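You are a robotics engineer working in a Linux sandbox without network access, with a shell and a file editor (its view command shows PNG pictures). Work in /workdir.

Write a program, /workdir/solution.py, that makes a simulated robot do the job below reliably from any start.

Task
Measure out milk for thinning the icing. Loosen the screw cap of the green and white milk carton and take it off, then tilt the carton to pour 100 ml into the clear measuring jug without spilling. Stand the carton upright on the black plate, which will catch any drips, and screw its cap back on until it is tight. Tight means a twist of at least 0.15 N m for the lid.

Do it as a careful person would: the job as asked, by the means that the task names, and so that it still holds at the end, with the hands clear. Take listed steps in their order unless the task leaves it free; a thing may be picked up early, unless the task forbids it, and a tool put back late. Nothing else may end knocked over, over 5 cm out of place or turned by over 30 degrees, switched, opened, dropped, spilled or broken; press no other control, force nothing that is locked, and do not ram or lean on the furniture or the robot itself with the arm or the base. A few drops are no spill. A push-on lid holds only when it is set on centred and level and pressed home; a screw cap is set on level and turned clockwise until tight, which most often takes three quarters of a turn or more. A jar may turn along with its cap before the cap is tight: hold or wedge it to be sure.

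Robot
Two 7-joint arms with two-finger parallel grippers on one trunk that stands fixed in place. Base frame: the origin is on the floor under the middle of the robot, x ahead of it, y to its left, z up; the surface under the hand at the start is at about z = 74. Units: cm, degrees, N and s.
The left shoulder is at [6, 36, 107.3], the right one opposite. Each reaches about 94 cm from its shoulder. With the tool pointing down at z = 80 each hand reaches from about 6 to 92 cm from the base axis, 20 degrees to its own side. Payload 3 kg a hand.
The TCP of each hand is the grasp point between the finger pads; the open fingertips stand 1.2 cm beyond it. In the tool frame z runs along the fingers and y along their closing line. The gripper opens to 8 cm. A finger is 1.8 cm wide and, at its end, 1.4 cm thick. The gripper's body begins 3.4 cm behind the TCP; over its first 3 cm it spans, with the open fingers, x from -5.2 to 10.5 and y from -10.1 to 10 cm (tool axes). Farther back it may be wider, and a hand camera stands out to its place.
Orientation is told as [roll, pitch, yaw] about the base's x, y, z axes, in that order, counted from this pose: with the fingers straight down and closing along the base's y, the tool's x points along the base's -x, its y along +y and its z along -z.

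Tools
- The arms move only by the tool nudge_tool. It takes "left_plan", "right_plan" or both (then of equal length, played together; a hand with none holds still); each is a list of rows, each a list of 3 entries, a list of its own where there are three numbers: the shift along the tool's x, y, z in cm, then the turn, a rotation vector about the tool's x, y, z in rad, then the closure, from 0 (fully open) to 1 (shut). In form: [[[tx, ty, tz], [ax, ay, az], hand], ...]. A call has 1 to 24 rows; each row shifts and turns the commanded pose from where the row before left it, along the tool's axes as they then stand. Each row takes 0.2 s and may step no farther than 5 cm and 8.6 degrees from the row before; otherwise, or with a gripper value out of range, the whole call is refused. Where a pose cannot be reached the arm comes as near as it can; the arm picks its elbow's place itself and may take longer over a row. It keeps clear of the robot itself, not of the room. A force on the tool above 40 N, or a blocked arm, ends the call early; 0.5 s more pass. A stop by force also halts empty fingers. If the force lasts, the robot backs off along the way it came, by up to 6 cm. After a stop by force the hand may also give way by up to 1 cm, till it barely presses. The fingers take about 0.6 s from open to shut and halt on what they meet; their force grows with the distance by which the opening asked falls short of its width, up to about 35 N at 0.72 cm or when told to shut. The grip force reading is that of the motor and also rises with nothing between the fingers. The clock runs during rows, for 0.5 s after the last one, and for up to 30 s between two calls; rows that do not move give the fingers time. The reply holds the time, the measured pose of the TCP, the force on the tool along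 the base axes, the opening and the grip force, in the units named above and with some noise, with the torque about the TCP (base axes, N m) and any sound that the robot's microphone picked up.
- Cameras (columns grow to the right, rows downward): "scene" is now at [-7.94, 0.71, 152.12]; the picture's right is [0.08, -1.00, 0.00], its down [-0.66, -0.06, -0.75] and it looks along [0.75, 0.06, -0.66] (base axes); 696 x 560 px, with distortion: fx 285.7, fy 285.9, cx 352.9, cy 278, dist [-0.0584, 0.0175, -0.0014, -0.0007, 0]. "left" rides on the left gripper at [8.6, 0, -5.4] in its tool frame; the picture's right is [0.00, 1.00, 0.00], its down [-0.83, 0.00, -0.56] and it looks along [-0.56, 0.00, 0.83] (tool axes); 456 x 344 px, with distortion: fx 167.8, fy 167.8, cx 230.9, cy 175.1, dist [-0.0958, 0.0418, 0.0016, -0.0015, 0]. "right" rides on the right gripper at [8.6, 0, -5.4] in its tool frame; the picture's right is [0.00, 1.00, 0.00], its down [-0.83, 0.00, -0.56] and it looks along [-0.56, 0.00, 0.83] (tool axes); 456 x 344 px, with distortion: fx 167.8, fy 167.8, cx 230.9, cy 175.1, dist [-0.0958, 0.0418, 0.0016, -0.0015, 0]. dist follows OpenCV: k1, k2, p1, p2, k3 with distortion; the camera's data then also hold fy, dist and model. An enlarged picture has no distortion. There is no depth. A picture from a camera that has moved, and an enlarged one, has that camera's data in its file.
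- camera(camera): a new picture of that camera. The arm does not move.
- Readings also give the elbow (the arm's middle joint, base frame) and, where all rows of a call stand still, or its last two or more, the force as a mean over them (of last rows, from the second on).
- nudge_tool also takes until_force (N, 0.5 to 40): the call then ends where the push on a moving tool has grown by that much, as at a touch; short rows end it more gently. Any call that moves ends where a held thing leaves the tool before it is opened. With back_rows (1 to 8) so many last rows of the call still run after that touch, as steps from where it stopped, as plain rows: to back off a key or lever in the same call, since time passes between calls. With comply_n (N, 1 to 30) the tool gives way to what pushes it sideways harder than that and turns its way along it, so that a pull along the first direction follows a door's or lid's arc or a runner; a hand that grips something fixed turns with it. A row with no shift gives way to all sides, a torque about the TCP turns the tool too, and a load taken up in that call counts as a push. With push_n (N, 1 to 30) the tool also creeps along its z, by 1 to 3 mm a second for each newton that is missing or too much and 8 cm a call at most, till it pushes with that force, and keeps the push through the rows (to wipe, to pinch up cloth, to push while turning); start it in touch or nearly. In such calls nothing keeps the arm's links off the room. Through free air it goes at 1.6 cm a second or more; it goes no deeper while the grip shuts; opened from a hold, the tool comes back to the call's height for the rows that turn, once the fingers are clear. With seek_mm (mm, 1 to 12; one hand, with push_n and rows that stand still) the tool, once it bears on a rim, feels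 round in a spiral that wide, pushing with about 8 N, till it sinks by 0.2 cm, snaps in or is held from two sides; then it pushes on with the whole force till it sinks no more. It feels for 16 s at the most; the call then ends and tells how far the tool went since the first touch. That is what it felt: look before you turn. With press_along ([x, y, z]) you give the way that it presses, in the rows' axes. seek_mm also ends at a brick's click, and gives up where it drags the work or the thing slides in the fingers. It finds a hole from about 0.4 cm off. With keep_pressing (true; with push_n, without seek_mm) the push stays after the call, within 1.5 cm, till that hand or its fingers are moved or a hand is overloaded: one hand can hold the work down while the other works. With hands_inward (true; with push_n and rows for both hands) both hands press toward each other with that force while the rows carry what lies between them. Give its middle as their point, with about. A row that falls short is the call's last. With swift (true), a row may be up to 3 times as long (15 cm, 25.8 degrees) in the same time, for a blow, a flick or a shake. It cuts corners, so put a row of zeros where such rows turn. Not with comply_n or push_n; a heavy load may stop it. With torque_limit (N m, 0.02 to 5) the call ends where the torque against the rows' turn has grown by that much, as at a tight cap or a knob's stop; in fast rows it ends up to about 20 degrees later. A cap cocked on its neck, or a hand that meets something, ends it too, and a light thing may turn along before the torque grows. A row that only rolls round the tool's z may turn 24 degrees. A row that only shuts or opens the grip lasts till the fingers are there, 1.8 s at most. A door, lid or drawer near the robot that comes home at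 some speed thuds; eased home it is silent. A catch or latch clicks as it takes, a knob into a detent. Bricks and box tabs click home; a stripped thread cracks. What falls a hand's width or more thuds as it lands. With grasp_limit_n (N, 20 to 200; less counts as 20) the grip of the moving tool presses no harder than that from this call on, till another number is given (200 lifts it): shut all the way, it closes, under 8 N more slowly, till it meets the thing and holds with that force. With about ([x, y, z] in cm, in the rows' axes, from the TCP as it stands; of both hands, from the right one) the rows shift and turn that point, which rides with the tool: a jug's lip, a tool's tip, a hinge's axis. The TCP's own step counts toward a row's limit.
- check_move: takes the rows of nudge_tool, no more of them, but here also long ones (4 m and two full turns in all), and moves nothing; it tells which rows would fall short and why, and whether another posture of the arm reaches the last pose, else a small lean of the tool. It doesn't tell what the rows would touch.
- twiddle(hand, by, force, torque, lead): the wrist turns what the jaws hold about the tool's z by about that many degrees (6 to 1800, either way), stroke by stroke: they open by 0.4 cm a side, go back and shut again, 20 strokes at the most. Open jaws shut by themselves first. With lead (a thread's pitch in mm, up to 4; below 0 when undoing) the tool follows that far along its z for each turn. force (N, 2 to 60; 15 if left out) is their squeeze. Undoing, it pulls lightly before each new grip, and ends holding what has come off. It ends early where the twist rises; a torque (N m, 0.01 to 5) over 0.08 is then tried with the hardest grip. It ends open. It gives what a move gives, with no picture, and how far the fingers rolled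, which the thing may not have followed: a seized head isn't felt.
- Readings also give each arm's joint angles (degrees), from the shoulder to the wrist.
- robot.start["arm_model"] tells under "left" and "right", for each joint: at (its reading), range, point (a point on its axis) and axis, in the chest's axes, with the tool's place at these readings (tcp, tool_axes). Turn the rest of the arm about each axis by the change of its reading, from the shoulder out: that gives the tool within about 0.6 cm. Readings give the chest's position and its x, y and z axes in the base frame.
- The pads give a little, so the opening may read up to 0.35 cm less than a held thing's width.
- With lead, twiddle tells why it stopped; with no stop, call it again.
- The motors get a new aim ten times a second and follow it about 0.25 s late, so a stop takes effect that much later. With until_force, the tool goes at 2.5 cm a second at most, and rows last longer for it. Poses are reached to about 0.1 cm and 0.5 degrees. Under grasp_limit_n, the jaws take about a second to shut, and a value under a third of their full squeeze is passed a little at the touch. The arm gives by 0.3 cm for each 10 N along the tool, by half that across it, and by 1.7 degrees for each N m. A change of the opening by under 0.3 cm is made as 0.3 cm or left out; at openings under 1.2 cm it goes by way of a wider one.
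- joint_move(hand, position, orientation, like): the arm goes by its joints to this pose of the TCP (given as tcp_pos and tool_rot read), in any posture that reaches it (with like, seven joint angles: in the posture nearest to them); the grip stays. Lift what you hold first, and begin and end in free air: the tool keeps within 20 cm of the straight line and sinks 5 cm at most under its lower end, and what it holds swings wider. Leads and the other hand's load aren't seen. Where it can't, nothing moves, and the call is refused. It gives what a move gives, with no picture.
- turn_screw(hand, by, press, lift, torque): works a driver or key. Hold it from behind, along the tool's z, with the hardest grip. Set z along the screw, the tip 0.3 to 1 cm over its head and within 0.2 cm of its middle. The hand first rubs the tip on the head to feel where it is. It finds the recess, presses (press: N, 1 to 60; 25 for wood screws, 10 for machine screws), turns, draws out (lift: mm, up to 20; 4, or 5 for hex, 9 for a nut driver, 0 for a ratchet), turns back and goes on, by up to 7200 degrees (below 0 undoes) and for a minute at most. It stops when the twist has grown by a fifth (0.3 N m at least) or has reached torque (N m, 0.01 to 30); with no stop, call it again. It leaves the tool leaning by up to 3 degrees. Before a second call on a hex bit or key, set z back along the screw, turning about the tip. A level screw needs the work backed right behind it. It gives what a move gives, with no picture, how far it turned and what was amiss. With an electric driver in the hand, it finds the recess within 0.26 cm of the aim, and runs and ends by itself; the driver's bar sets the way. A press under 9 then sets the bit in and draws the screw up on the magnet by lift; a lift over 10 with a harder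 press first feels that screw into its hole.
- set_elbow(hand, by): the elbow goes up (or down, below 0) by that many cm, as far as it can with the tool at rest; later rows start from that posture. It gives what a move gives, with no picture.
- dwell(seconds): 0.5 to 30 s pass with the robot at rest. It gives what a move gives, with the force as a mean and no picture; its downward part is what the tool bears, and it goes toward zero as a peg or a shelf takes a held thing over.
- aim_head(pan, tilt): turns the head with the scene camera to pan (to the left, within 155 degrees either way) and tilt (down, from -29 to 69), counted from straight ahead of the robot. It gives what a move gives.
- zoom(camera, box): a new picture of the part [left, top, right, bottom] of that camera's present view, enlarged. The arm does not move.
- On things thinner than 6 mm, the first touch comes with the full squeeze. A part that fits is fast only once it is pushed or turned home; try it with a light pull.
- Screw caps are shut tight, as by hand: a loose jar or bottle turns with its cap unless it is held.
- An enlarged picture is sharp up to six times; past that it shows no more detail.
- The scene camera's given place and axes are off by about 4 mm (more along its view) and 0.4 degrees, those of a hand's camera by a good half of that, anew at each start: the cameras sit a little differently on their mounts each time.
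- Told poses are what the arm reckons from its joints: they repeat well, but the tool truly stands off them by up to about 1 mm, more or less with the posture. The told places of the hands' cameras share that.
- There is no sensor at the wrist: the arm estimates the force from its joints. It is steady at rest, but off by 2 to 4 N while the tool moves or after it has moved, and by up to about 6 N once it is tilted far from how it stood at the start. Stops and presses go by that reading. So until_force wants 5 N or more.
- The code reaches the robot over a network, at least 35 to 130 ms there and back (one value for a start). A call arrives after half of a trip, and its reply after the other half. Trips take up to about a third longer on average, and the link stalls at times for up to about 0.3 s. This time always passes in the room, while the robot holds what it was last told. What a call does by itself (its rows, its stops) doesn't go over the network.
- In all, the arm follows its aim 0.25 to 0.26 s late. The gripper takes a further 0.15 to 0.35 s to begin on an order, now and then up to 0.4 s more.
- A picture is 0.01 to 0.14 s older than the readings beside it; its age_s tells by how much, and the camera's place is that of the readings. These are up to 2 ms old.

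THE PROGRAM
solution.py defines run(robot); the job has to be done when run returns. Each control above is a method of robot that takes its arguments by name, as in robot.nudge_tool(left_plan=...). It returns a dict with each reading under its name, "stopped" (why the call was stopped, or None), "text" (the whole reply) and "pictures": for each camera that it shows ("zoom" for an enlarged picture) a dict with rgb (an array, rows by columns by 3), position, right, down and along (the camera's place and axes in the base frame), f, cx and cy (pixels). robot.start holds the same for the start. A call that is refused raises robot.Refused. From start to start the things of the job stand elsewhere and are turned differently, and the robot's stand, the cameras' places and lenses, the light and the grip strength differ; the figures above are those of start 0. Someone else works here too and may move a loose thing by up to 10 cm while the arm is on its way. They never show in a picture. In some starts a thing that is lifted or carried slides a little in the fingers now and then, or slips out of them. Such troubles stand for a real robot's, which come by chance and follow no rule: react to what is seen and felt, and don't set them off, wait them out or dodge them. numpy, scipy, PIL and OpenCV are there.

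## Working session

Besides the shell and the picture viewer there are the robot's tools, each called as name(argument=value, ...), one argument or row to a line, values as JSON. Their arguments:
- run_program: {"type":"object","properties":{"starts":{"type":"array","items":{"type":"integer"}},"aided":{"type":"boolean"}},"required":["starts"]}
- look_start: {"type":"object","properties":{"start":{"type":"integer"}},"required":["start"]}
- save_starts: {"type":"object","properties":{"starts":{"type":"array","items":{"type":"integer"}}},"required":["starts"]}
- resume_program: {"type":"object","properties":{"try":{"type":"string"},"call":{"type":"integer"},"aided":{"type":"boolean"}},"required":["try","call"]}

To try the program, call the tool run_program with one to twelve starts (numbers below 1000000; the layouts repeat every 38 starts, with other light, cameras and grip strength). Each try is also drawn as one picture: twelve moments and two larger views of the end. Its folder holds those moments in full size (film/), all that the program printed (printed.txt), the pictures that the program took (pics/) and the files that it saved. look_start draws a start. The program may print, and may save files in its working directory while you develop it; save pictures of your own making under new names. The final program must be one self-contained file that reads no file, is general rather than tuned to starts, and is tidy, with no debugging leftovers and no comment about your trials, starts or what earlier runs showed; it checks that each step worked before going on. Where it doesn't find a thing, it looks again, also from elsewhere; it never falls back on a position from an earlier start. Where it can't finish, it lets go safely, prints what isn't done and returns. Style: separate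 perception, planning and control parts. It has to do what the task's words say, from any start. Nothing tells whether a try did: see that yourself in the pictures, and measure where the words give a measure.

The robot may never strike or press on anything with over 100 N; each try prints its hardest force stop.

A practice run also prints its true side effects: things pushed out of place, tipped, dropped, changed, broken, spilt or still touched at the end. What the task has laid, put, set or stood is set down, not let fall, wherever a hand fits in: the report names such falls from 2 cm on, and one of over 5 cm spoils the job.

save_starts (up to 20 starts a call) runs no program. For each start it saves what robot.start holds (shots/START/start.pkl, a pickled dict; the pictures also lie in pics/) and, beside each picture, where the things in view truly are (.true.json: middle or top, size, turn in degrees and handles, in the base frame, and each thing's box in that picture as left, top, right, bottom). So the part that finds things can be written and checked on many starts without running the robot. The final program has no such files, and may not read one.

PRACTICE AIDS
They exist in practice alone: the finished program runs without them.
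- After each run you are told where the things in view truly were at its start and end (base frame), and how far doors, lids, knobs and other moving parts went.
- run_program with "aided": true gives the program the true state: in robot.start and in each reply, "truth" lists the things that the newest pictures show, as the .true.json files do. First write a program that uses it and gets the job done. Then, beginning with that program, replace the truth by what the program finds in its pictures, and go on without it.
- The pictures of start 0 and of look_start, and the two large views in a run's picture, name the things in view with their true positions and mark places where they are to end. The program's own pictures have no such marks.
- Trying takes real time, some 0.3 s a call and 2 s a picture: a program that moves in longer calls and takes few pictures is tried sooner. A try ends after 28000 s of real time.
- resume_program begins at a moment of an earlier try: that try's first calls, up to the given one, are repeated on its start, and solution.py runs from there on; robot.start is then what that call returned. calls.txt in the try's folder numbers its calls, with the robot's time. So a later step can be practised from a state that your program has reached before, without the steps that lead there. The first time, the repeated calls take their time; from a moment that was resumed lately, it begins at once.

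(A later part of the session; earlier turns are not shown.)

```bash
            self.tilt_to(GAUGE_TILT, CAREFUL)
            self.gauge = LevelGauge(self.level_view(), self.jug)
            if self.gauge.contrast > 0.38:
                self.meter_out()
                self.bring_upright()
                return
            self.bring_upright()
        raise Trouble("the jug is not where it was seen")

    def level_view(self):
        return self.rig.close_up("left", around(self.jug.foot, JUG_FOOT_RADIUS + 2.0, -0.5, 4.0))

    def tilt_to(self, tilt, pace, watched=True):
        """Follows the pouring track; on the way up, in stages with a look at the carton after each."""
        while abs(tilt - self.tilt) > 1e-3:
            stage = self.tilt + np.clip(tilt - self.tilt, -60, 15)
            tilts = np.linspace(self.tilt, stage, 2 + int(abs(stage - self.tilt) / 3))[1:]
            self.rig.move("right", [self.track.pose_at(self.jug, self.hold, t) for t in tilts], pace)
            self.tilt = stage
            if watched:
                self.check_hold(strict=self.poured == 0)

    def bring_upright(self):
        if self.track is not None and self.hold is not None:
            self.tilt_to(0.0, CAREFUL, watched=False)
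            self.rig.move("right", [shifted(self.rig.tool("right"),
                                            WAIT_GAP * towards(self.track.heading + 90 * self.track.side))], CAREFUL)
        self.track, self.tilt = None, 0.0

    def meter_out(self):
        """Pours till just short of the mark, lets the milk settle and tops it up."""
        self.run_to(TARGET_ML - 9)
        for _ in range(5):
            self.tilt_to(self.onset - 8, CAREFUL, watched=False)
            self.rig.wait(4.0)
            self.poured = self.gauge.read(self.level_view())
            if self.poured > TARGET_ML - 4.5:
                break
            self.run_to(TARGET_ML - 5)
        if abs(self.poured - TARGET_ML) > 12:
            print(f"The jug holds about {self.poured:.0f} ml instead of {TARGET_ML:.0f}.")

    def run_to(self, ml):
        """Tilts in steps that each let out a known amount, until the level is at ml."""
        weighed = self.poured
        while self.poured < ml:
            if self.onset >= MAX_TILT:
                raise Trouble(f"the carton ran dry at {self.poured:.0f} ml")
            if weighed > self.poured + 45:
                raise Trouble("milk leaves the carton but doesn't show in the jug")
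            if self.tilt < self.onset:
                self.tilt_to(self.onset - 2, (1.0, 1.5), watched=False)
            self.onset = tilt_to_pour(self.onset, np.clip(0.6 * (ml + 3 - self.poured), 6, 33))
            self.tilt_to(self.onset, (0.6, np.interp(self.onset, (55, 72), (1.5, 0.4))))
            weighed += self.watch_level(ml)

    def watch_level(self, ml):
        """Reads the level until it has stopped rising or is at ml. Gives the weight, in ml,
        that the carton has clearly lost meanwhile."""
        readings, forces = [self.poured], []
        for _ in range(10):
            self.rig.wait(1.0)
            forces.append(self.rig.state["right_mean force"][2])
            readings.append(self.gauge.read(self.level_view()))
            self.poured = readings[-1] if readings[-1] > ml + 3 else float(np.mean(readings[1:][-2:]))
            least = 4 if self.poured > 0 else 2 if self.tilt > 65 else 1
            if self.poured >= ml or (len(forces) >= least and readings[-1] - readings[-1 - min(least, 3)] < 3):
                break
        lost = 100 * (forces[-1] - forces[0])
        return lost if lost > 7 else 0.0

    # ---------------------------------------------------------------- the end
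    def stand_on_plate(self):
        rig = self.rig
        self.park_left()
        self.plate = self.look_at_plate() or self.plate
        for _ in range(4):
            way = self.planner.onto_plate(rig.joints("right"), self.hold, self.plate, self.jug)
            if way is None:
                raise Slipped
            planned, foot = self.plate, place_of(way.route[-1] @ self.hold)
            self.park_left()
            self.carry_along(way.route[:-1])
            self.plate = self.look_at_plate()
            if self.plate is planned:
                self.set_down(foot, way.heading)
                self.close_in(way.heading, GRIP_HEIGHT, ((5.5, CREEP),))
                return
            if self.plate is None:
                self.plate = planned
                break
        raise Trouble("the plate is not where it was seen")

    def withdraw(self):
        self.park_left()
        self.back_off()

    def stands_on_plate(self):
        self.look_at_carton()
        self.plate = self.look_at_plate() or self.plate
        return np.linalg.norm((self.carton.foot - self.plate.foot)[:2]) < 4.0

    def give_up(self):
        """Stands down whatever is held, as far as that still works."""
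        steps = [self.bring_upright]
        if self.rig.closure["left"] == 1.0 and self.rig.opening("left") > 0.8:
            steps += [lambda: self.rise("left"), self.put_cap_down]
        if self.hold is not None:
            steps.append(self.let_go)
        for step in steps:
            try:
                step()
            except (Trouble, Slipped, self.rig.robot.Refused) as trouble:
                print(f"While letting go: {trouble}")


def run(robot):
    job = Job(robot)
    try:
        job.run()
    except (Trouble, robot.Refused) as trouble:
        print(f"Not done: {', '.join(job.to_do.values()) or 'the last check'} ({trouble})")
        job.give_up()
'''
open('src/d_act.py','w').write(s)
s=open('src/a_head.py').read()
s=s.replace('''# x and y range that is searched
''','''# x and y range that is searched
WORK_CORNERS = np.array(list(itertools.product(*WORK_AREA, (TABLE, TABLE + 24))))
''').replace("CAP_PROFILE =","NECK_SHUT, NECK_BARE = 0.32, 1.18              # the white that shows over the flange, with and without the cap\nCAP_PROFILE =")
s=s.replace('''The right hand holds and tilts the carton. The left hand works the cap and keeps it
during the pour, while its camera reads the level in the jug.''','''The right hand holds and tilts the carton. The left hand works the cap, which waits on
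the table during the pour, and its camera reads the level in the jug.''')
open('src/a_head.py','w').write(s.rstrip('\n')+'\n\n\n')
EOF
cat > dev/build.sh <<'EOF'
#!/bin/bash
# build.sh [extra dev files...]; with no argument the clean program
cd /workdir
if [ $# = 0 ]; then cat src/a_head.py src/b_see.py src/c_plan.py src/d_act.py | grep -v '# DBG$' > solution.py
else cat src/a_head.py src/b_see.py src/c_plan.py src/d_act.py > solution.py; fi
for f in "$@"; do cat dev/$f.py >> solution.py; done
python3 -m py_compile solution.py && wc -l solution.py
EOF
python3 - <<'EOF'
s=open('/workdir/dev/dbg.py').read()
s=s.replace("LOG=[]; JOB=[None]","LOG=[]; JOB=[None]; VERBOSE=True")
s=s.replace("plate=j.plate and j.plate.foot))","plate=j.plate and j.plate.foot,cap=j.cap,offsets=self.offsets))")
a=s.index("_trace(Job,'survey'"); b=s.index("def run(robot)")
s=s[:a]+'''_trace(Job,'survey',lambda s,a,r:'%s %s %s'%(s.carton,s.jug,s.plate)+_tr('milk carton','measuring jug','side plate'))
_trace(Job,'close_in',lambda s,a,r:'%s h%.1f -> %s %s'%(s.carton,a[1],r,s.rig.opening('right'))+_tr('milk carton'))
_trace(Job,'look_at_carton',lambda s,a,r:'%s %s'%(r,s.carton)+_tr('milk carton'))
_trace(Job,'look_at_jug',lambda s,a,r:'%s same %s %s'%(r,r is s.jug,np.round(FALL,2))+_tr('measuring jug'))
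_trace(Job,'look_at_plate',lambda s,a,r:'%s same %s'%(r,r is s.plate)+_tr('side plate'))
_trace(Job,'find_neck',lambda s,a,r:'%s'%s.carton+_tr('milk carton','lid'))
_cap=lambda s,a,r:'%s %s %s'%(r,None if s.cap is None else (place_of(s.cap),s.cap[:3,2]),np.round(FALL,3))+_tr('lid')
for _n in ('look_at_cap','search_cap','pick_cap','put_cap_down','held_cap','unscrew','screw_on'): _trace(Job,_n,_cap)
_trace(Job,'set_down',lambda s,a,r:'%s'%s.carton+_tr('milk carton'))
_trace(Job,'shift_carton'); _trace(Job,'let_go'); _trace(Job,'recap',lambda s,a,r:_tr('milk carton','lid')); _trace(Job,'stands_on_plate',lambda s,a,r:r)
_trace(Job,'meter_out',lambda s,a,r:'%.1f ml at %.1f'%(s.poured,s.onset))
_trace(Job,'check_hold',lambda s,a,r:'foot %s change %.2f tilt %.1f'%(place_of(s.hold),FALL[0],s.tilt)+_tr('milk carton'))
_trace(LevelGauge,'read',lambda s,a,r:'%.1f ml tilt %.2f Fz %s'%(r,JOB[0].tilt,JOB[0].rig.state['right_mean force'][2]))
_trace(LevelGauge,'__init__',lambda s,a,r:'gauge contrast %.2f shift %s'%(s.contrast,s.foot-a[1].foot))
_trace(Planner,'pour_with_gauge',lambda s,a,r:r[0] and 'side %d heading %d detour %.1f'%(r[0].track.side,r[0].track.heading,r[0].track.detour))
def _ftrace(name):
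    f=globals()[name]
    def g(*a,**k):
        r=f(*a,**k); print('       .',name,r,np.round(FALL,2)); return r
    globals()[name]=g
for _n in ('fit_face','neck_shown','cap_in_hand','find_jug'): _ftrace(_n)
'''+s[b:].replace("', '.join(job.to_do)","', '.join(job.to_do.values())").replace("print('END',job.to_do,","print('END',list(job.to_do.values()),")
open('/workdir/dev/dbg.py','w').write(s)
EOF
dev/build.sh dbg; python3 -m pyflakes solution.py 2>/dev/null | head
```

```text
2030 solution.py
```

```bash
cd /workdir; wc -l src/*.py solution.py; cat dev/build.sh; cat src/a_head.py
```

```text
   192 src/a_head.py
   488 src/b_see.py
   503 src/c_plan.py
   764 src/d_act.py
  2030 solution.py
  3977 total
#!/bin/bash
# build.sh [extra dev files...]; with no argument the clean program
cd /workdir
if [ $# = 0 ]; then cat src/a_head.py src/b_see.py src/c_plan.py src/d_act.py | grep -v '# DBG$' > solution.py
else cat src/a_head.py src/b_see.py src/c_plan.py src/d_act.py > solution.py; fi
for f in "$@"; do cat dev/$f.py >> solution.py; done
python3 -m py_compile solution.py && wc -l solution.py
"""Measure 100 ml of milk from a screw-cap carton into a clear jug, then stand the
carton on the black plate and screw its cap back on.

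The right hand holds and tilts the carton. The left hand works the cap, which waits on
the table during the pour, and its camera reads the level in the jug.
Units are cm, degrees, N and ml; a pose is a 4 x 4 matrix in the base frame.
"""
import copy
import itertools
from dataclasses import dataclass
from functools import cached_property

import cv2
import numpy as np
from scipy.ndimage import gaussian_filter1d, map_coordinates, maximum_filter1d
from scipy.optimize import least_squares, minimize
from scipy.spatial.transform import Rotation

# ------------------------------------------------------------------ the things
TARGET_ML = 100.0
TABLE = 74.0
WORK_AREA = ((40.0, 92.0), (-62.0, 36.0))      # x and y range that is searched
WORK_CORNERS = np.array(list(itertools.product(*WORK_AREA, (TABLE, TABLE + 24))))

CARTON_HALF, CARTON_TOP = 3.45, 22.1           # heights count from the carton's foot
FACE_HALF = 3.22                               # of a face, up to its rounded edges
FLANGE_HEIGHT, FLANGE_RADIUS = 22.2, 1.6       # the white ring round the neck
LIP_HEIGHT, LIP_RADIUS = 23.3, 1.1
CAP_TOP, CAP_RADIUS, CAP_HEIGHT = 23.6, 1.35, 1.1
NECK_SHUT, NECK_BARE = 0.32, 1.18              # the white that shows over the flange, with and without the cap
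CAP_PROFILE = ((1.33, -0.55), (1.33, 0.4), (1.2, 0.55))        # radius and height from its middle
CARTON_BALLS = np.array([(0, 0, z, 4.9) for z in (3, 7, 11, 15, 19.5)])

JUG_HEIGHT, JUG_FOOT_RADIUS, JUG_FLARE = 14.5, 5.07, 0.063
JUG_FLOOR, JUG_FLOOR_RADIUS = 0.27, 4.79
HANDLE_REACH, HANDLE_HALF_WIDTH, SPOUT_REACH = 10.4, 1.1, 6.9
HANDLE_LINE = np.array([(6.6, 13.7), (7.6, 13.7), (8.6, 13.6), (9.5, 13.0), (9.9, 12.0)]      # reach and height
                       + [(9.5 + 0.035 * height, height) for height in range(11, 3, -1)])

PLATE_RADIUS, PLATE_RIM, PLATE_FLOOR = 9.9, 2.0, 0.6


class Trouble(Exception):
    """A step has not worked and can't be mended."""


# -------------------------------------------------------------------- geometry
X, Y, Z = np.eye(3)
FINGERS_DOWN = np.diag([-1.0, 1.0, -1.0])


def unit(v):
    return v / np.linalg.norm(v, axis=-1, keepdims=True)


def wrap(angle, period=360.0):
    return (angle + period / 2) % period - period / 2


def heading_of(v):
    return float(np.degrees(np.arctan2(v[1], v[0])))


def towards(heading):
    """Level unit vectors at the given headings."""
    a = np.radians(heading)
    return np.stack([np.cos(a), np.sin(a), np.zeros_like(a)], -1)


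def at_height(xy, z):
    return np.array([xy[0], xy[1], z], float)


def turn(axis, angle):
    """Rotation matrix about a unit axis."""
    x, y, z = axis
    c, s = np.cos(np.radians(angle)), np.sin(np.radians(angle))
    k = 1 - c
    return np.array([[c + x * x * k, x * y * k - z * s, x * z * k + y * s],
                     [y * x * k + z * s, c + y * y * k, y * z * k - x * s],
                     [z * x * k - y * s, z * y * k + x * s, c + z * z * k]])


def rotation_vector(rotation):
    return Rotation.from_matrix(rotation).as_rotvec()


def roll_pitch_yaw(rotation):
    """Angles about the fixed x, y and z axes; with a pitch of 90 degrees any yaw will do."""
    yaw = heading_of(rotation[:, 0])
    rest = turn(Z, -yaw) @ rotation
    return [heading_of((rest[1, 1], -rest[1, 2])), heading_of((rest[0, 0], -rest[2, 0])), yaw]


def pose(place, rotation=np.eye(3)):
    matrix = np.eye(4)
    matrix[:3, :3], matrix[:3, 3] = rotation, place
    return matrix


def place_of(matrix):
    return matrix[:3, 3]


def shifted(matrix, shift):
    return pose(place_of(matrix) + shift, matrix[:3, :3])


def carry(matrix, points):
    """Points given in a pose's own axes, in the frame of that pose."""
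    return np.asarray(points) @ matrix[:3, :3].T + place_of(matrix)


def blend(start, end, part):
    """The pose that part of the way from start to end."""
    spin = Rotation.from_rotvec(part * rotation_vector(start[:3, :3].T @ end[:3, :3])).as_matrix()
    return pose(place_of(start) + part * (place_of(end) - place_of(start)), start[:3, :3] @ spin)


def separation(start, end):
    """The distance and the angle between two poses."""
    spin = rotation_vector(start[:3, :3].T @ end[:3, :3])
    return float(np.linalg.norm(place_of(end) - place_of(start))), float(np.degrees(np.linalg.norm(spin)))


def between(start, end, step, swing):
    """Poses from start (left out) to end, at most step cm and swing degrees apart."""
    distance, angle = separation(start, end)
    count = max(1, int(np.ceil(max(distance / step, angle / swing))))
    return [blend(start, end, (i + 1) / count) for i in range(count)]


def ring(centre, radius, headings):
    return centre + np.asarray(radius)[..., None] * towards(np.asarray(headings, float))


def box_surface(low, high, spacing):
    """Points that cover the faces of a box."""
    axes = [np.linspace(a, b, int(np.ceil((b - a) / spacing)) + 1) for a, b in zip(low, high)]
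    points = np.stack(np.meshgrid(*axes), -1).reshape(-1, 3)
    return points[(np.isclose(points, low) | np.isclose(points, high)).any(1)]


def box_distance(points, low, high):
    out = np.maximum(np.asarray(low) - points, points - np.asarray(high))
    return np.linalg.norm(np.maximum(out, 0), axis=-1) + np.minimum(out.max(-1), 0)


def jug_radius(height):
    return JUG_FOOT_RADIUS + JUG_FLARE * height


@dataclass
class Carton:
    """The carton standing upright; yaw is the heading of one of its faces."""
    foot: np.ndarray
    yaw: float

    def distance(self, points):
        local = (points - self.foot) @ turn(Z, self.yaw)
        return box_distance(local, (-CARTON_HALF, -CARTON_HALF, 0), (CARTON_HALF, CARTON_HALF, CAP_TOP))

    def balls(self):
        return CARTON_BALLS + np.r_[self.foot, 0]


@dataclass
class Jug:
    """foot is the middle of the jug's round base, handle the heading of its handle."""
    foot: np.ndarray
    handle: float

    def distance(self, points):
        local = (points - self.foot) @ turn(Z, self.handle)
        side = np.hypot(local[:, 0], local[:, 1]) - jug_radius(np.clip(local[:, 2], 0, JUG_HEIGHT))
        over = local[:, 2] - JUG_HEIGHT
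        body = np.hypot(np.maximum(side, 0), np.maximum(over, 0)) + np.minimum(np.maximum(side, over), 0)
        handle = box_distance(local, (0, -HANDLE_HALF_WIDTH, 3), (HANDLE_REACH, HANDLE_HALF_WIDTH, JUG_HEIGHT - 0.3))
        spout = box_distance(local, (-SPOUT_REACH, -0.8, JUG_HEIGHT - 1.5), (0, 0.8, JUG_HEIGHT))
        return np.minimum(body, np.minimum(handle, spout))


@dataclass
class Plate:
    foot: np.ndarray

    def distance(self, points):
        local = points - self.foot
        side, over = np.hypot(local[:, 0], local[:, 1]) - PLATE_RADIUS, local[:, 2] - PLATE_RIM
        return np.hypot(np.maximum(side, 0), np.maximum(over, 0)) + np.minimum(np.maximum(side, over), 0)
```

```bash
cd /workdir; sed -n 1,420p src/b_see.py
```

```text
FALL, SCORE, PARTS = [0], [0], []  # DBG
# ================================================================== PERCEPTION
CAMERA_PLACE = np.array([8.6, 0.0, -5.4])      # a hand's camera in the tool's axes
CAMERA_LEAN = 34.2                             # of its line of sight toward the fingers
GRID = 0.5                                     # spacing of the places that a search tries
MAY_MOVE = 14.0                                # a thing is sought this far from its last place
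CIRCLE = np.arange(0.0, 360.0, 10.0)


def hidden(eye, points, balls):
    """Which points lie behind one of the balls (x, y, z, radius) as seen from eye."""
    rays = np.reshape(points, (-1, 3)) - eye
    lengths = np.linalg.norm(rays, axis=1)
    centres = balls[:, :3] - eye
    along = (rays / lengths[:, None]) @ centres.T
    beside = (centres ** 2).sum(1) - along ** 2
    covered = (beside < balls[:, 3] ** 2) & (along > 0) & (along < lengths[:, None])
    return covered.any(1).reshape(np.shape(points)[:-1])


class View:
    """A picture and the camera that took it; blocked lists balls that may hide things in it."""

    def __init__(self, picture, blocked=None):
        self.rgb = np.asarray(picture["rgb"], np.float32)
        self.eye = np.array(picture["position"], float)
        self.axes = np.array([picture[name] for name in ("right", "down", "along")], float).T
        self.focal = np.array([picture["f"], picture.get("fy", picture["f"])], float)
        self.middle = np.array([picture["cx"], picture["cy"]], float)
        self.lens = picture.get("dist")
        self.size = np.array(self.rgb.shape[1::-1])
        self.blocked = np.zeros((0, 4)) if blocked is None else blocked

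    def project(self, points):
        local = (np.asarray(points) - self.eye) @ self.axes
        flat = np.clip(local[..., :2] / np.maximum(local[..., 2:], 0.1), -2.5, 2.5)
        if self.lens is not None:
            k1, k2, p1, p2, k3 = self.lens
            x, y = flat[..., 0], flat[..., 1]
            r2 = x * x + y * y
            gain = 1 + r2 * (k1 + r2 * (k2 + r2 * k3))
            flat = np.stack([x * gain + 2 * p1 * x * y + p2 * (r2 + 2 * x * x),
                             y * gain + 2 * p2 * x * y + p1 * (r2 + 2 * y * y)], -1)
        return self.middle + self.focal * flat

    def frames(self, points):
        pixels = self.project(points)
        return ((pixels > 1) & (pixels < self.size - 2)).all(-1) & ((points - self.eye) @ self.axes[:, 2] > 0)

    def sees(self, points):
        return self.frames(points) & ~hidden(self.eye, points, self.blocked)

    def sample(self, layer, points):
        """The values of a layer (an image of the picture's size) where the points appear."""
        pixels = self.project(points)
        return map_coordinates(layer, [pixels[..., 1], pixels[..., 0]], order=1, mode="nearest")

    def blurred(self, layer, place, cm):
        """The layer blurred by so many cm of a thing at that place."""
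        return cv2.GaussianBlur(layer, (0, 0), max(0.5, cm * self.focal[0] / np.linalg.norm(place - self.eye)))

    @cached_property
    def logs(self):
        """The colours' logarithms, less the cast of the bright parts."""
        logs = np.log(cv2.GaussianBlur(self.rgb, (0, 0), 0.6) + 6)
        grey = logs.mean(2, keepdims=True)
        bright = (logs.max(2) < np.log(256)) | (logs.max(2) <= np.percentile(logs.max(2), 20))
        bright &= grey[..., 0] >= np.percentile(grey[bright], 65)
        return logs - np.median((logs - grey)[bright], axis=0)

    @cached_property
    def grey(self):
        return self.logs.mean(2)

    @cached_property
    def warmth(self):
        """Red over green: the jug's wall lowers it a little, milk raises it."""
        return self.logs[..., 0] - self.logs[..., 1]

    @cached_property
    def green(self):
        """From 0 for what isn't green to 1 for the green of the carton and its cap."""
        return np.clip((self.logs[..., 1] - self.logs[..., ::2].max(2) - 0.03) / 0.17, 0, 1)

    @cached_property
    def table_grey(self):
        points = search_grid(TABLE, None)[::4, ::4]
        seen = self.frames(points)
        return np.percentile(self.sample(self.grey, points[seen]) if seen.sum() > 30 else self.grey, 75)

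    @cached_property
    def black(self):
        return np.clip((self.table_grey - self.logs.max(2) - 0.35) / 0.6, 0, 1)

    @cached_property
    def clear(self):
        """Falls where the table is seen through the jug's wall."""
        return self.grey + 2.5 * self.warmth


def search_grid(z, near):
    """Places on a level plane, over the work area or round the place near."""
    (x0, x1), (y0, y1) = WORK_AREA if near is None else near[:2, None] + (-MAY_MOVE, MAY_MOVE)
    xs, ys = np.meshgrid(np.arange(x0, x1, GRID), np.arange(y0, y1, GRID), indexing="ij")
    return np.stack([xs, ys, np.full_like(xs, z)], -1)


def best_of(cost, starts, size):
    """Local minima from several starts; the lowest."""
    fits = [minimize(cost, start, method="Nelder-Mead",
                     options=dict(initial_simplex=start + np.vstack([np.zeros(len(start)), np.diag(size)]),
                                  xatol=3e-3, fatol=1e-4)) for start in np.asarray(starts, float)]
    return min(fits, key=lambda fit: fit.fun)


def find_round(views, layer, grid, inside, outside):
    """The place of the grid where a layer is high within one band of radii and low within
    another, and the contrast there; weaker where little of the bands is in view."""
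    reach = int(outside[1] / GRID) + 1
    offsets = np.mgrid[-reach:reach + 1, -reach:reach + 1] * GRID
    margined = np.pad(grid, ((reach, reach), (reach, reach), (0, 0)), "reflect", reflect_type="odd")
    sums = np.zeros((2, 2, *margined.shape[:2]))
    for view in views:
        seen = view.sees(margined).astype(float)
        values = view.sample(view.blurred(getattr(view, layer), grid.mean((0, 1)), 0.15), margined)
        for band, (low, high) in enumerate((inside, outside)):
            kernel = (low <= np.hypot(*offsets)) & (np.hypot(*offsets) <= high)
            sums[band] += [cv2.filter2D(part, -1, kernel / kernel.sum()) for part in (values * seen, seen)]
    means = sums[:, 0] / np.maximum(sums[:, 1], 1e-3)
    contrast = ((means[0] - means[1]) * np.clip(sums[:, 1].min(0) / 0.4, 0, 1))[reach:-reach, reach:-reach]
    best = np.unravel_index(contrast.argmax(), contrast.shape)
    return grid[best], contrast[best]


def fit_edges(views, layer, edges, starts, size, blurs, limit=np.inf):
    """Fits an outline. edges(values, eye) gives points just inside and just outside of it,
    between which the layer should fall. Returns the values, the mean fall and the part in view."""
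    for blur in blurs:
        parts = []
        for view in views:
            inner, outer = edges(starts[0], view.eye, blur)
            seen = view.sees(inner) & view.sees(outer)
            if seen.mean() > 0.1:
                parts.append((view, view.blurred(layer(view), inner.mean(0), blur / 2), seen))
        if not parts:
            return starts[0], 0.0, 0.0

        def cost(values):
            falls = [np.subtract(*view.sample(image, np.array(edges(values, view.eye, blur))))[seen]
                     for view, image, seen in parts]
            return -np.clip(np.concatenate(falls), -limit, limit).mean()

        fit = best_of(cost, sorted(starts, key=cost)[:2], blur * np.array(size))
        starts = [fit.x]
    return fit.x, -fit.fun, max(seen.mean() for _, _, seen in parts)


def camera_offset(view, tool):
    """How far a hand's camera sits off its told place, in the tool's axes, by the outline of
    the dark pads of the open fingers."""
    corners = np.array([(0.75, 4.1, 1.03), (0.75, 5.0, 1.03), (0.75, 5.0, -0.4), (0.75, 4.0, -1.42)])
    sides = np.diff(corners, axis=0)
    points = (corners[:-1] + np.linspace(0.2, 0.8, 5)[:, None, None] * sides).reshape(-1, 3)
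    out = np.tile(np.cross(X, unit(sides)), (5, 1))
    points, out = (np.vstack([half, half * (1, -1, 1)]) for half in (points, out))

    def edges(offset, eye, gap):
        return carry(tool, points - offset - gap * out), carry(tool, points - offset + gap * out)

    starts = np.array(sorted(itertools.product((-0.4, 0, 0.4), repeat=3), key=np.linalg.norm))
    offset, fall, _ = fit_edges([view], lambda view: -view.rgb.mean(2) / 255, edges, starts, (1, 1, 1), (0.3, 0.08))
    FALL[0] = fall  # DBG
    return offset if fall > 0.05 and np.abs(offset).max() < 1.0 else np.zeros(3)


def bare_table(views, carton):
    """A function that tells how much bare table lies round given places. Bare is what some
    view shows even, bright and colourless, and what lies in the carton's shade."""
    grid = search_grid(TABLE, None)
    bare, odd = np.zeros((2, *grid.shape[:2]), bool)
    for view in views:
        slope = np.hypot(*np.gradient(cv2.GaussianBlur(view.grey, (0, 0), 0.8)))
        tint = np.abs(view.logs - view.grey[..., None]).max(2)
        plain = (slope < 0.025) & (tint < 0.05) & (view.grey > view.table_grey - 0.55)
        bare |= view.sees(grid) & (view.sample(plain.astype(float), grid) > 0.99)
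        odd |= view.sees(grid) & (view.sample(((tint > 0.15) | (view.black > 0.9)).astype(float), grid) > 0.5)
    front = np.flatnonzero(bare.mean(1) > 0.55).min(initial=len(bare))
    bare |= (carton.distance(grid + Z) < 7.0) & ~odd
    bare[:front] = False
    room = GRID * cv2.distanceTransform(np.pad(bare, 1).astype(np.uint8), cv2.DIST_L2, 5)
    return lambda places: map_coordinates(room, (places[:, :2] - grid[0, 0, :2]).T / GRID + 1, order=1)


# ------------------------------------------------------------------ the carton
def find_carton(views, near=None):
    """By its green square top."""
    base = TABLE if near is None else near[2]
    top, contrast = find_round(views, "green", search_grid(base + CARTON_TOP, near), (1.9, 3.2), (5.2, 6.5))
    return fit_carton(views, Carton(at_height(top, base), 0.0)) if contrast > 0.3 else None


def fit_carton(views, guess):
    def edges(values, eye, gap):
        out = towards(values[2] + np.repeat(np.arange(0, 360, 90), 10))
        middles = at_height(values, guess.foot[2] + CARTON_TOP - 0.1) + (CARTON_HALF - 0.1) * out
        along = np.tile(np.linspace(-2.9, 2.9, 10), 4)
        near = ((eye - middles) * out).sum(1) > 0          # there a green flap may hang between the corners
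        points = middles + np.where(near, 2.9 * np.sign(along), along)[:, None] * np.cross(Z, out) - 0.4 * near[:, None] * Z
        return points - gap * out, points + gap * out

    starts = [np.r_[guess.foot[:2], yaw] for yaw in np.arange(0, 90, 7.5)]
    values, fall, seen = fit_edges(views, lambda view: view.green, edges, starts, (1, 1, 10), (0.6, 0.25))
    FALL[0] = fall  # DBG
    return Carton(at_height(values, guess.foot[2]), float(values[2])) if fall > 0.15 and seen > 0.6 else None


def fit_flange(view, foot):
    """The middle of the white ring round the neck, by the half of it that faces the camera."""
    def edges(values, eye, gap):
        middle = at_height(values, foot[2] + FLANGE_HEIGHT)
        headings = heading_of(eye - foot) + np.linspace(-105, 105, 36)
        return ring(middle, FLANGE_RADIUS - gap, headings), ring(middle, FLANGE_RADIUS + gap, headings)

    starts = sorted((foot[:2] + shift for shift in itertools.product(np.arange(-2.1, 2.2, 0.15), repeat=2)),
                    key=lambda start: np.linalg.norm(start - foot[:2]))
    values, fall, seen = fit_edges([view], lambda view: -view.green, edges, starts, (1, 1), (0.13, 0.07))
    return at_height(values, foot[2] + FLANGE_HEIGHT) if fall > 0.5 and seen > 0.8 else None


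def fit_face(view, foot, heading, least):
    """The carton's foot by the upright edges of the face that the camera looks at; None if
    they aren't about where they should be, or show less clearly than least."""
    ahead, across = towards(heading), towards(heading + 90)
    aside, heights = np.arange(-7.5, 7.5, 0.04), np.linspace(-16, 0, 48) + min(view.eye[2] - foot[2] + 0.4, 21.0)
    width, fits = round(2 * FACE_HALF / 0.04), []
    for depth in np.arange(-3.5, 4.0, 0.1):
        face = foot + (depth - CARTON_HALF) * ahead + aside[:, None] * across + heights[:, None, None] * Z
        steps = gaussian_filter1d([view.sample(view.logs[..., colour], face) for colour in range(3)], 1.5, order=1)
        edge = np.minimum(np.abs(gaussian_filter1d(steps, 2.0, axis=1)).max(0) / 0.02, 1).mean(0)
        edge -= 0.5 * gaussian_filter1d(edge, 12)
        both = np.minimum(edge[width:], edge[:-width]) + 0.25 * (edge[width:] + edge[:-width])
        fits.append((both.max(), depth, aside[both.argmax()] + FACE_HALF))
    score, depth, side = max(fits)
    FALL[0] = score  # DBG
    return foot + depth * ahead + side * across if score > least and abs(depth) < 2 and abs(side) < 1.3 else None


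class SlideWatch:
    """Tells how far the held carton has slid down, by the print on the face before the camera."""
    STEP = 0.05
    HEIGHTS, SIDES = np.arange(2.0, 10.0, STEP), np.arange(-2.6, 2.6, STEP)    # in the tool's axes

    def __init__(self, view, tool, hold):
        self.hold = hold
        self.first = self.prints(view, tool, [0.0])[0]

    def prints(self, view, tool, leans):
        """The ink on the face and where it can be seen, were the carton leaning by each angle."""
        paper = cv2.morphologyEx(view.grey, cv2.MORPH_CLOSE, np.ones((35, 35)))
        ink = np.maximum(np.clip((paper - view.grey - 0.08) / 0.4, 0, 1), view.green * (view.grey < paper.max() - 0.5))
        murk = (paper < np.percentile(paper, 70) - 0.9) & (view.green < 0.9)
        lit = 1 - cv2.dilate(cv2.morphologyEx(murk.astype(np.float32), cv2.MORPH_OPEN, np.ones((21, 21))), np.ones((25, 25)))
        face = np.stack(np.broadcast_arrays(self.HEIGHTS[:, None], self.SIDES, self.hold[2, 3] - CARTON_HALF), -1)
        found = []
        for lean in leans:
            points = carry(tool, face @ turn(Y, lean))
            found.append((cv2.GaussianBlur(view.sample(ink, points), (0, 0), 0.15 / self.STEP),
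                          view.frames(points) * view.sample(lit, points)))
        return found

    def slide(self, view, tool):
        """In cm; None if it is too far to tell."""
        fits = []
        for (ink, seen), rows in itertools.product(self.prints(view, tool, np.arange(-4, 11)), range(-10, 42, 2)):
            then, known = (part[max(rows, 0):len(part) + min(rows, 0)] for part in self.first)
            now, shown = (part[max(-rows, 0):len(part) - max(rows, 0)] for part in (ink, seen))
            both = known * shown
            change = (both * np.abs(now - then)).sum() / ((both * (now + then + 0.06)).sum() + 1e-6)
            fits.append((change + 0.002 * abs(rows), rows * self.STEP))
        change, slide = min(fits)
        FALL[0] = change  # DBG
        return slide if change < 0.3 else None


# --------------------------------------------------------------------- the cap
def green_outlines(view):
    """The outlines, in pixels, of the solid green patches."""
    mask = (view.logs[..., 1] - view.logs[..., ::2].max(2) > 0.17).astype(np.uint8)
    outlines = cv2.findContours(mask, cv2.RETR_EXTERNAL, cv2.CHAIN_APPROX_NONE)[0]
    return [outline[:, 0].astype(float) for outline in outlines
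            if cv2.contourArea(outline) > max(30, 0.8 * cv2.contourArea(cv2.convexHull(outline)))]


def cap_sized(view, outline, place):
    """Whether an outline is about where and as large as the cap would show at that place."""
    scale = view.focal[0] / ((place - view.eye) @ view.axes[:, 2])
    off = np.linalg.norm(outline.mean(0) - view.project(place))
    return 0 <= off < 2 * scale and 1.8 * scale < np.ptp(outline, axis=0).max() < 4.5 * scale


def fit_cap(view, outline, placed, start):
    """Fits the cap's silhouette; placed(values) is its pose, with z toward its closed end.
    Returns the misfit in cm and the values."""
    directions = towards(np.arange(0.0, 360.0, 15.0))[:, :2].T
    extent = (outline @ directions).max(0) + 0.3
    rims = np.vstack([ring(height * Z, radius, CIRCLE) for radius, height in CAP_PROFILE])

    def misfits(values):
        cap = placed(values)
        return ((view.project(carry(cap, rims)) @ directions).max(0) - extent) * np.linalg.norm(place_of(cap) - view.eye)

    fit = least_squares(lambda values: misfits(values) / view.focal[0], start, loss="soft_l1", f_scale=0.05, x_scale="jac")
    return float(np.sqrt(np.mean(fit.fun ** 2))), fit.x


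def find_caps(view, near, ground):
    """The poses of what looks like the cap, lying flat or on its edge, the likeliest first.
    ground(place) is the height of what it would lie on."""
    def flat(values):
        return pose(at_height(values, ground(values) + CAP_HEIGHT / 2))

    def on_edge(values):
        return pose(at_height(values, ground(values) + CAP_RADIUS), turn(Z, values[2]) @ turn(Y, 90))

    grid, found = search_grid(TABLE + CAP_HEIGHT / 2, near).reshape(-1, 3), []
    pixels = view.project(grid)
    for outline in green_outlines(view):
        place = grid[np.linalg.norm(pixels - outline.mean(0), axis=1).argmin()]
        if cap_sized(view, outline, place):
            tries = [(flat, place[:2], 0.0)] + [(on_edge, np.r_[place[:2], heading], 0.015) for heading in range(0, 360, 60)]
            fits = [(*fit_cap(view, outline, placed, start), placed, doubt) for placed, start, doubt in tries]
            misfit, values, placed, _ = min(fits, key=lambda fit: fit[0] + fit[3])
            found.append((misfit, placed(values)))
    FALL[:] = [round(fit[0], 3) for fit in found] or [0]  # DBG
    return [cap for misfit, cap in sorted(found, key=lambda fit: fit[0]) if misfit < 0.17]


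def cap_in_hand(view, tool):
    """The middle of the held cap in the tool's axes, and its lean; None if it isn't seen there."""
    def placed(values):
        return tool @ pose(values[:3], turn(Y, 180 + values[3]))

    fits = [fit_cap(view, outline, placed, (0, 0, 0.7, 0))
            for outline in green_outlines(view) if cap_sized(view, outline, place_of(tool))]
    misfit, values = min(fits, key=lambda fit: fit[0], default=(np.inf, None))
    FALL[0] = misfit  # DBG
    return (values[:3], values[3]) if misfit < 0.1 else None


def neck_shown(view, flange):
    """How much white neck shows between the flange and the cap, at the most."""
    heights = np.arange(0.0, 1.2, 0.01)
    headings = heading_of(view.eye - flange) + np.linspace(-50, 50, 21)
    green = view.sample(view.green, ring(flange + heights[:, None, None] * Z, CAP_RADIUS, headings))
    return float(np.percentile((green < 0.5).sum(0), 85) * 0.01)


# ------------------------------------------------------------------- the plate
def find_plate(views, near=None):
    rim, contrast = find_round(views, "black", search_grid(TABLE + PLATE_RIM, near), (7.5, 9.4), (10.6, 12.0))
    return fit_plate(views, Plate(at_height(rim, TABLE))) if contrast > 0.4 else None


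def fit_plate(views, guess):
    def edges(values, eye, gap):
        rim = at_height(values, TABLE + PLATE_RIM)
        return ring(rim, PLATE_RADIUS - gap, CIRCLE), ring(rim, PLATE_RADIUS + gap, CIRCLE)

    values, fall, seen = fit_edges(views, lambda view: view.black, edges, [guess.foot[:2]], (1, 1), (0.7, 0.3))
    return Plate(at_height(values, TABLE)) if fall > 0.3 and seen > 0.3 else None


# --------------------------------------------------------------------- the jug
def jug_outline(feet, eye, gap):
    """Points just inside and just outside of the outline of a jug at each of the feet: the near
    half of its base, the far half of its rim and its two sides."""
    sight = eye - feet
    facing = np.degrees(np.arctan2(sight[..., 1], sight[..., 0]))[..., None]
    grazing = (JUG_FOOT_RADIUS + JUG_FLARE * sight[..., 2]) / np.maximum(np.hypot(sight[..., 0], sight[..., 1]), 1.0)
    side = np.degrees(np.arccos(np.minimum(grazing, 0.8)))[..., None]
    wall, base, rim = np.linspace(1.5, 13, 7), np.linspace(-0.9, 0.9, 10), np.linspace(-0.95, 0.95, 16)
    headings = facing + np.concatenate([side + 0 * wall, -side + 0 * wall, side * base, 180 + (180 - side) * rim], -1)
    heights = np.r_[wall, wall, 0 * base + 0.1, 0 * rim + JUG_HEIGHT]
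    centres = feet[..., None, :] + heights[:, None] * Z
    return ring(centres, jug_radius(heights) - gap, headings), ring(centres, jug_radius(heights) + gap, headings)


def wall_like(fall):
    """From 0 to 1 for a fall of the size that the jug's wall makes; less for others."""
    return np.interp(fall, (-0.1, 0.0, 0.12, 0.5, 0.9), (-0.7, 0.0, 1.0, 1.0, 0.2))


def find_jug(views, near=None):
    """By the faint shade and tint that its wall lays over the table."""
    feet = search_grid(TABLE, near)[::2, ::2]
    total, weight = np.zeros((2, *feet.shape[:2]))
    for view in views:
        inner, outer = jug_outline(feet, view.eye, 0.7)
        clear = view.blurred(view.clear, feet.mean((0, 1)), 0.3)
        seen = view.sees((inner + outer) / 2) & (view.sample(view.black, outer) < 0.5)
        total += (wall_like(view.sample(clear, outer) - view.sample(clear, inner)) * seen).mean(-1)
        weight += seen.mean(-1)
    contrast = total / np.maximum(weight, 0.7 * len(views))
    best = np.unravel_index(contrast.argmax(), contrast.shape)
    FALL[:] = contrast[best], contrast[np.linalg.norm(feet - feet[best], axis=-1) > 6].max()  # DBG
    return Jug(feet[best], 0.0) if contrast[best] > 0.62 else None


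def fit_jug(views, guess):
    def edges(values, eye, gap):
        return jug_outline(at_height(values, TABLE), eye, gap)

    def foot_in(views):
        values, fall, seen = fit_edges(views, lambda view: -view.clear, edges, [guess.foot[:2]], (1, 1), (0.5, 0.22), 0.2)
        return at_height(values, TABLE) if fall > 0.06 and seen > 0.5 else None

    foot, headings = foot_in(views), np.arange(0.0, 360.0, 2.0)
    if foot is None:
        return None
    score = np.zeros(len(headings))
```

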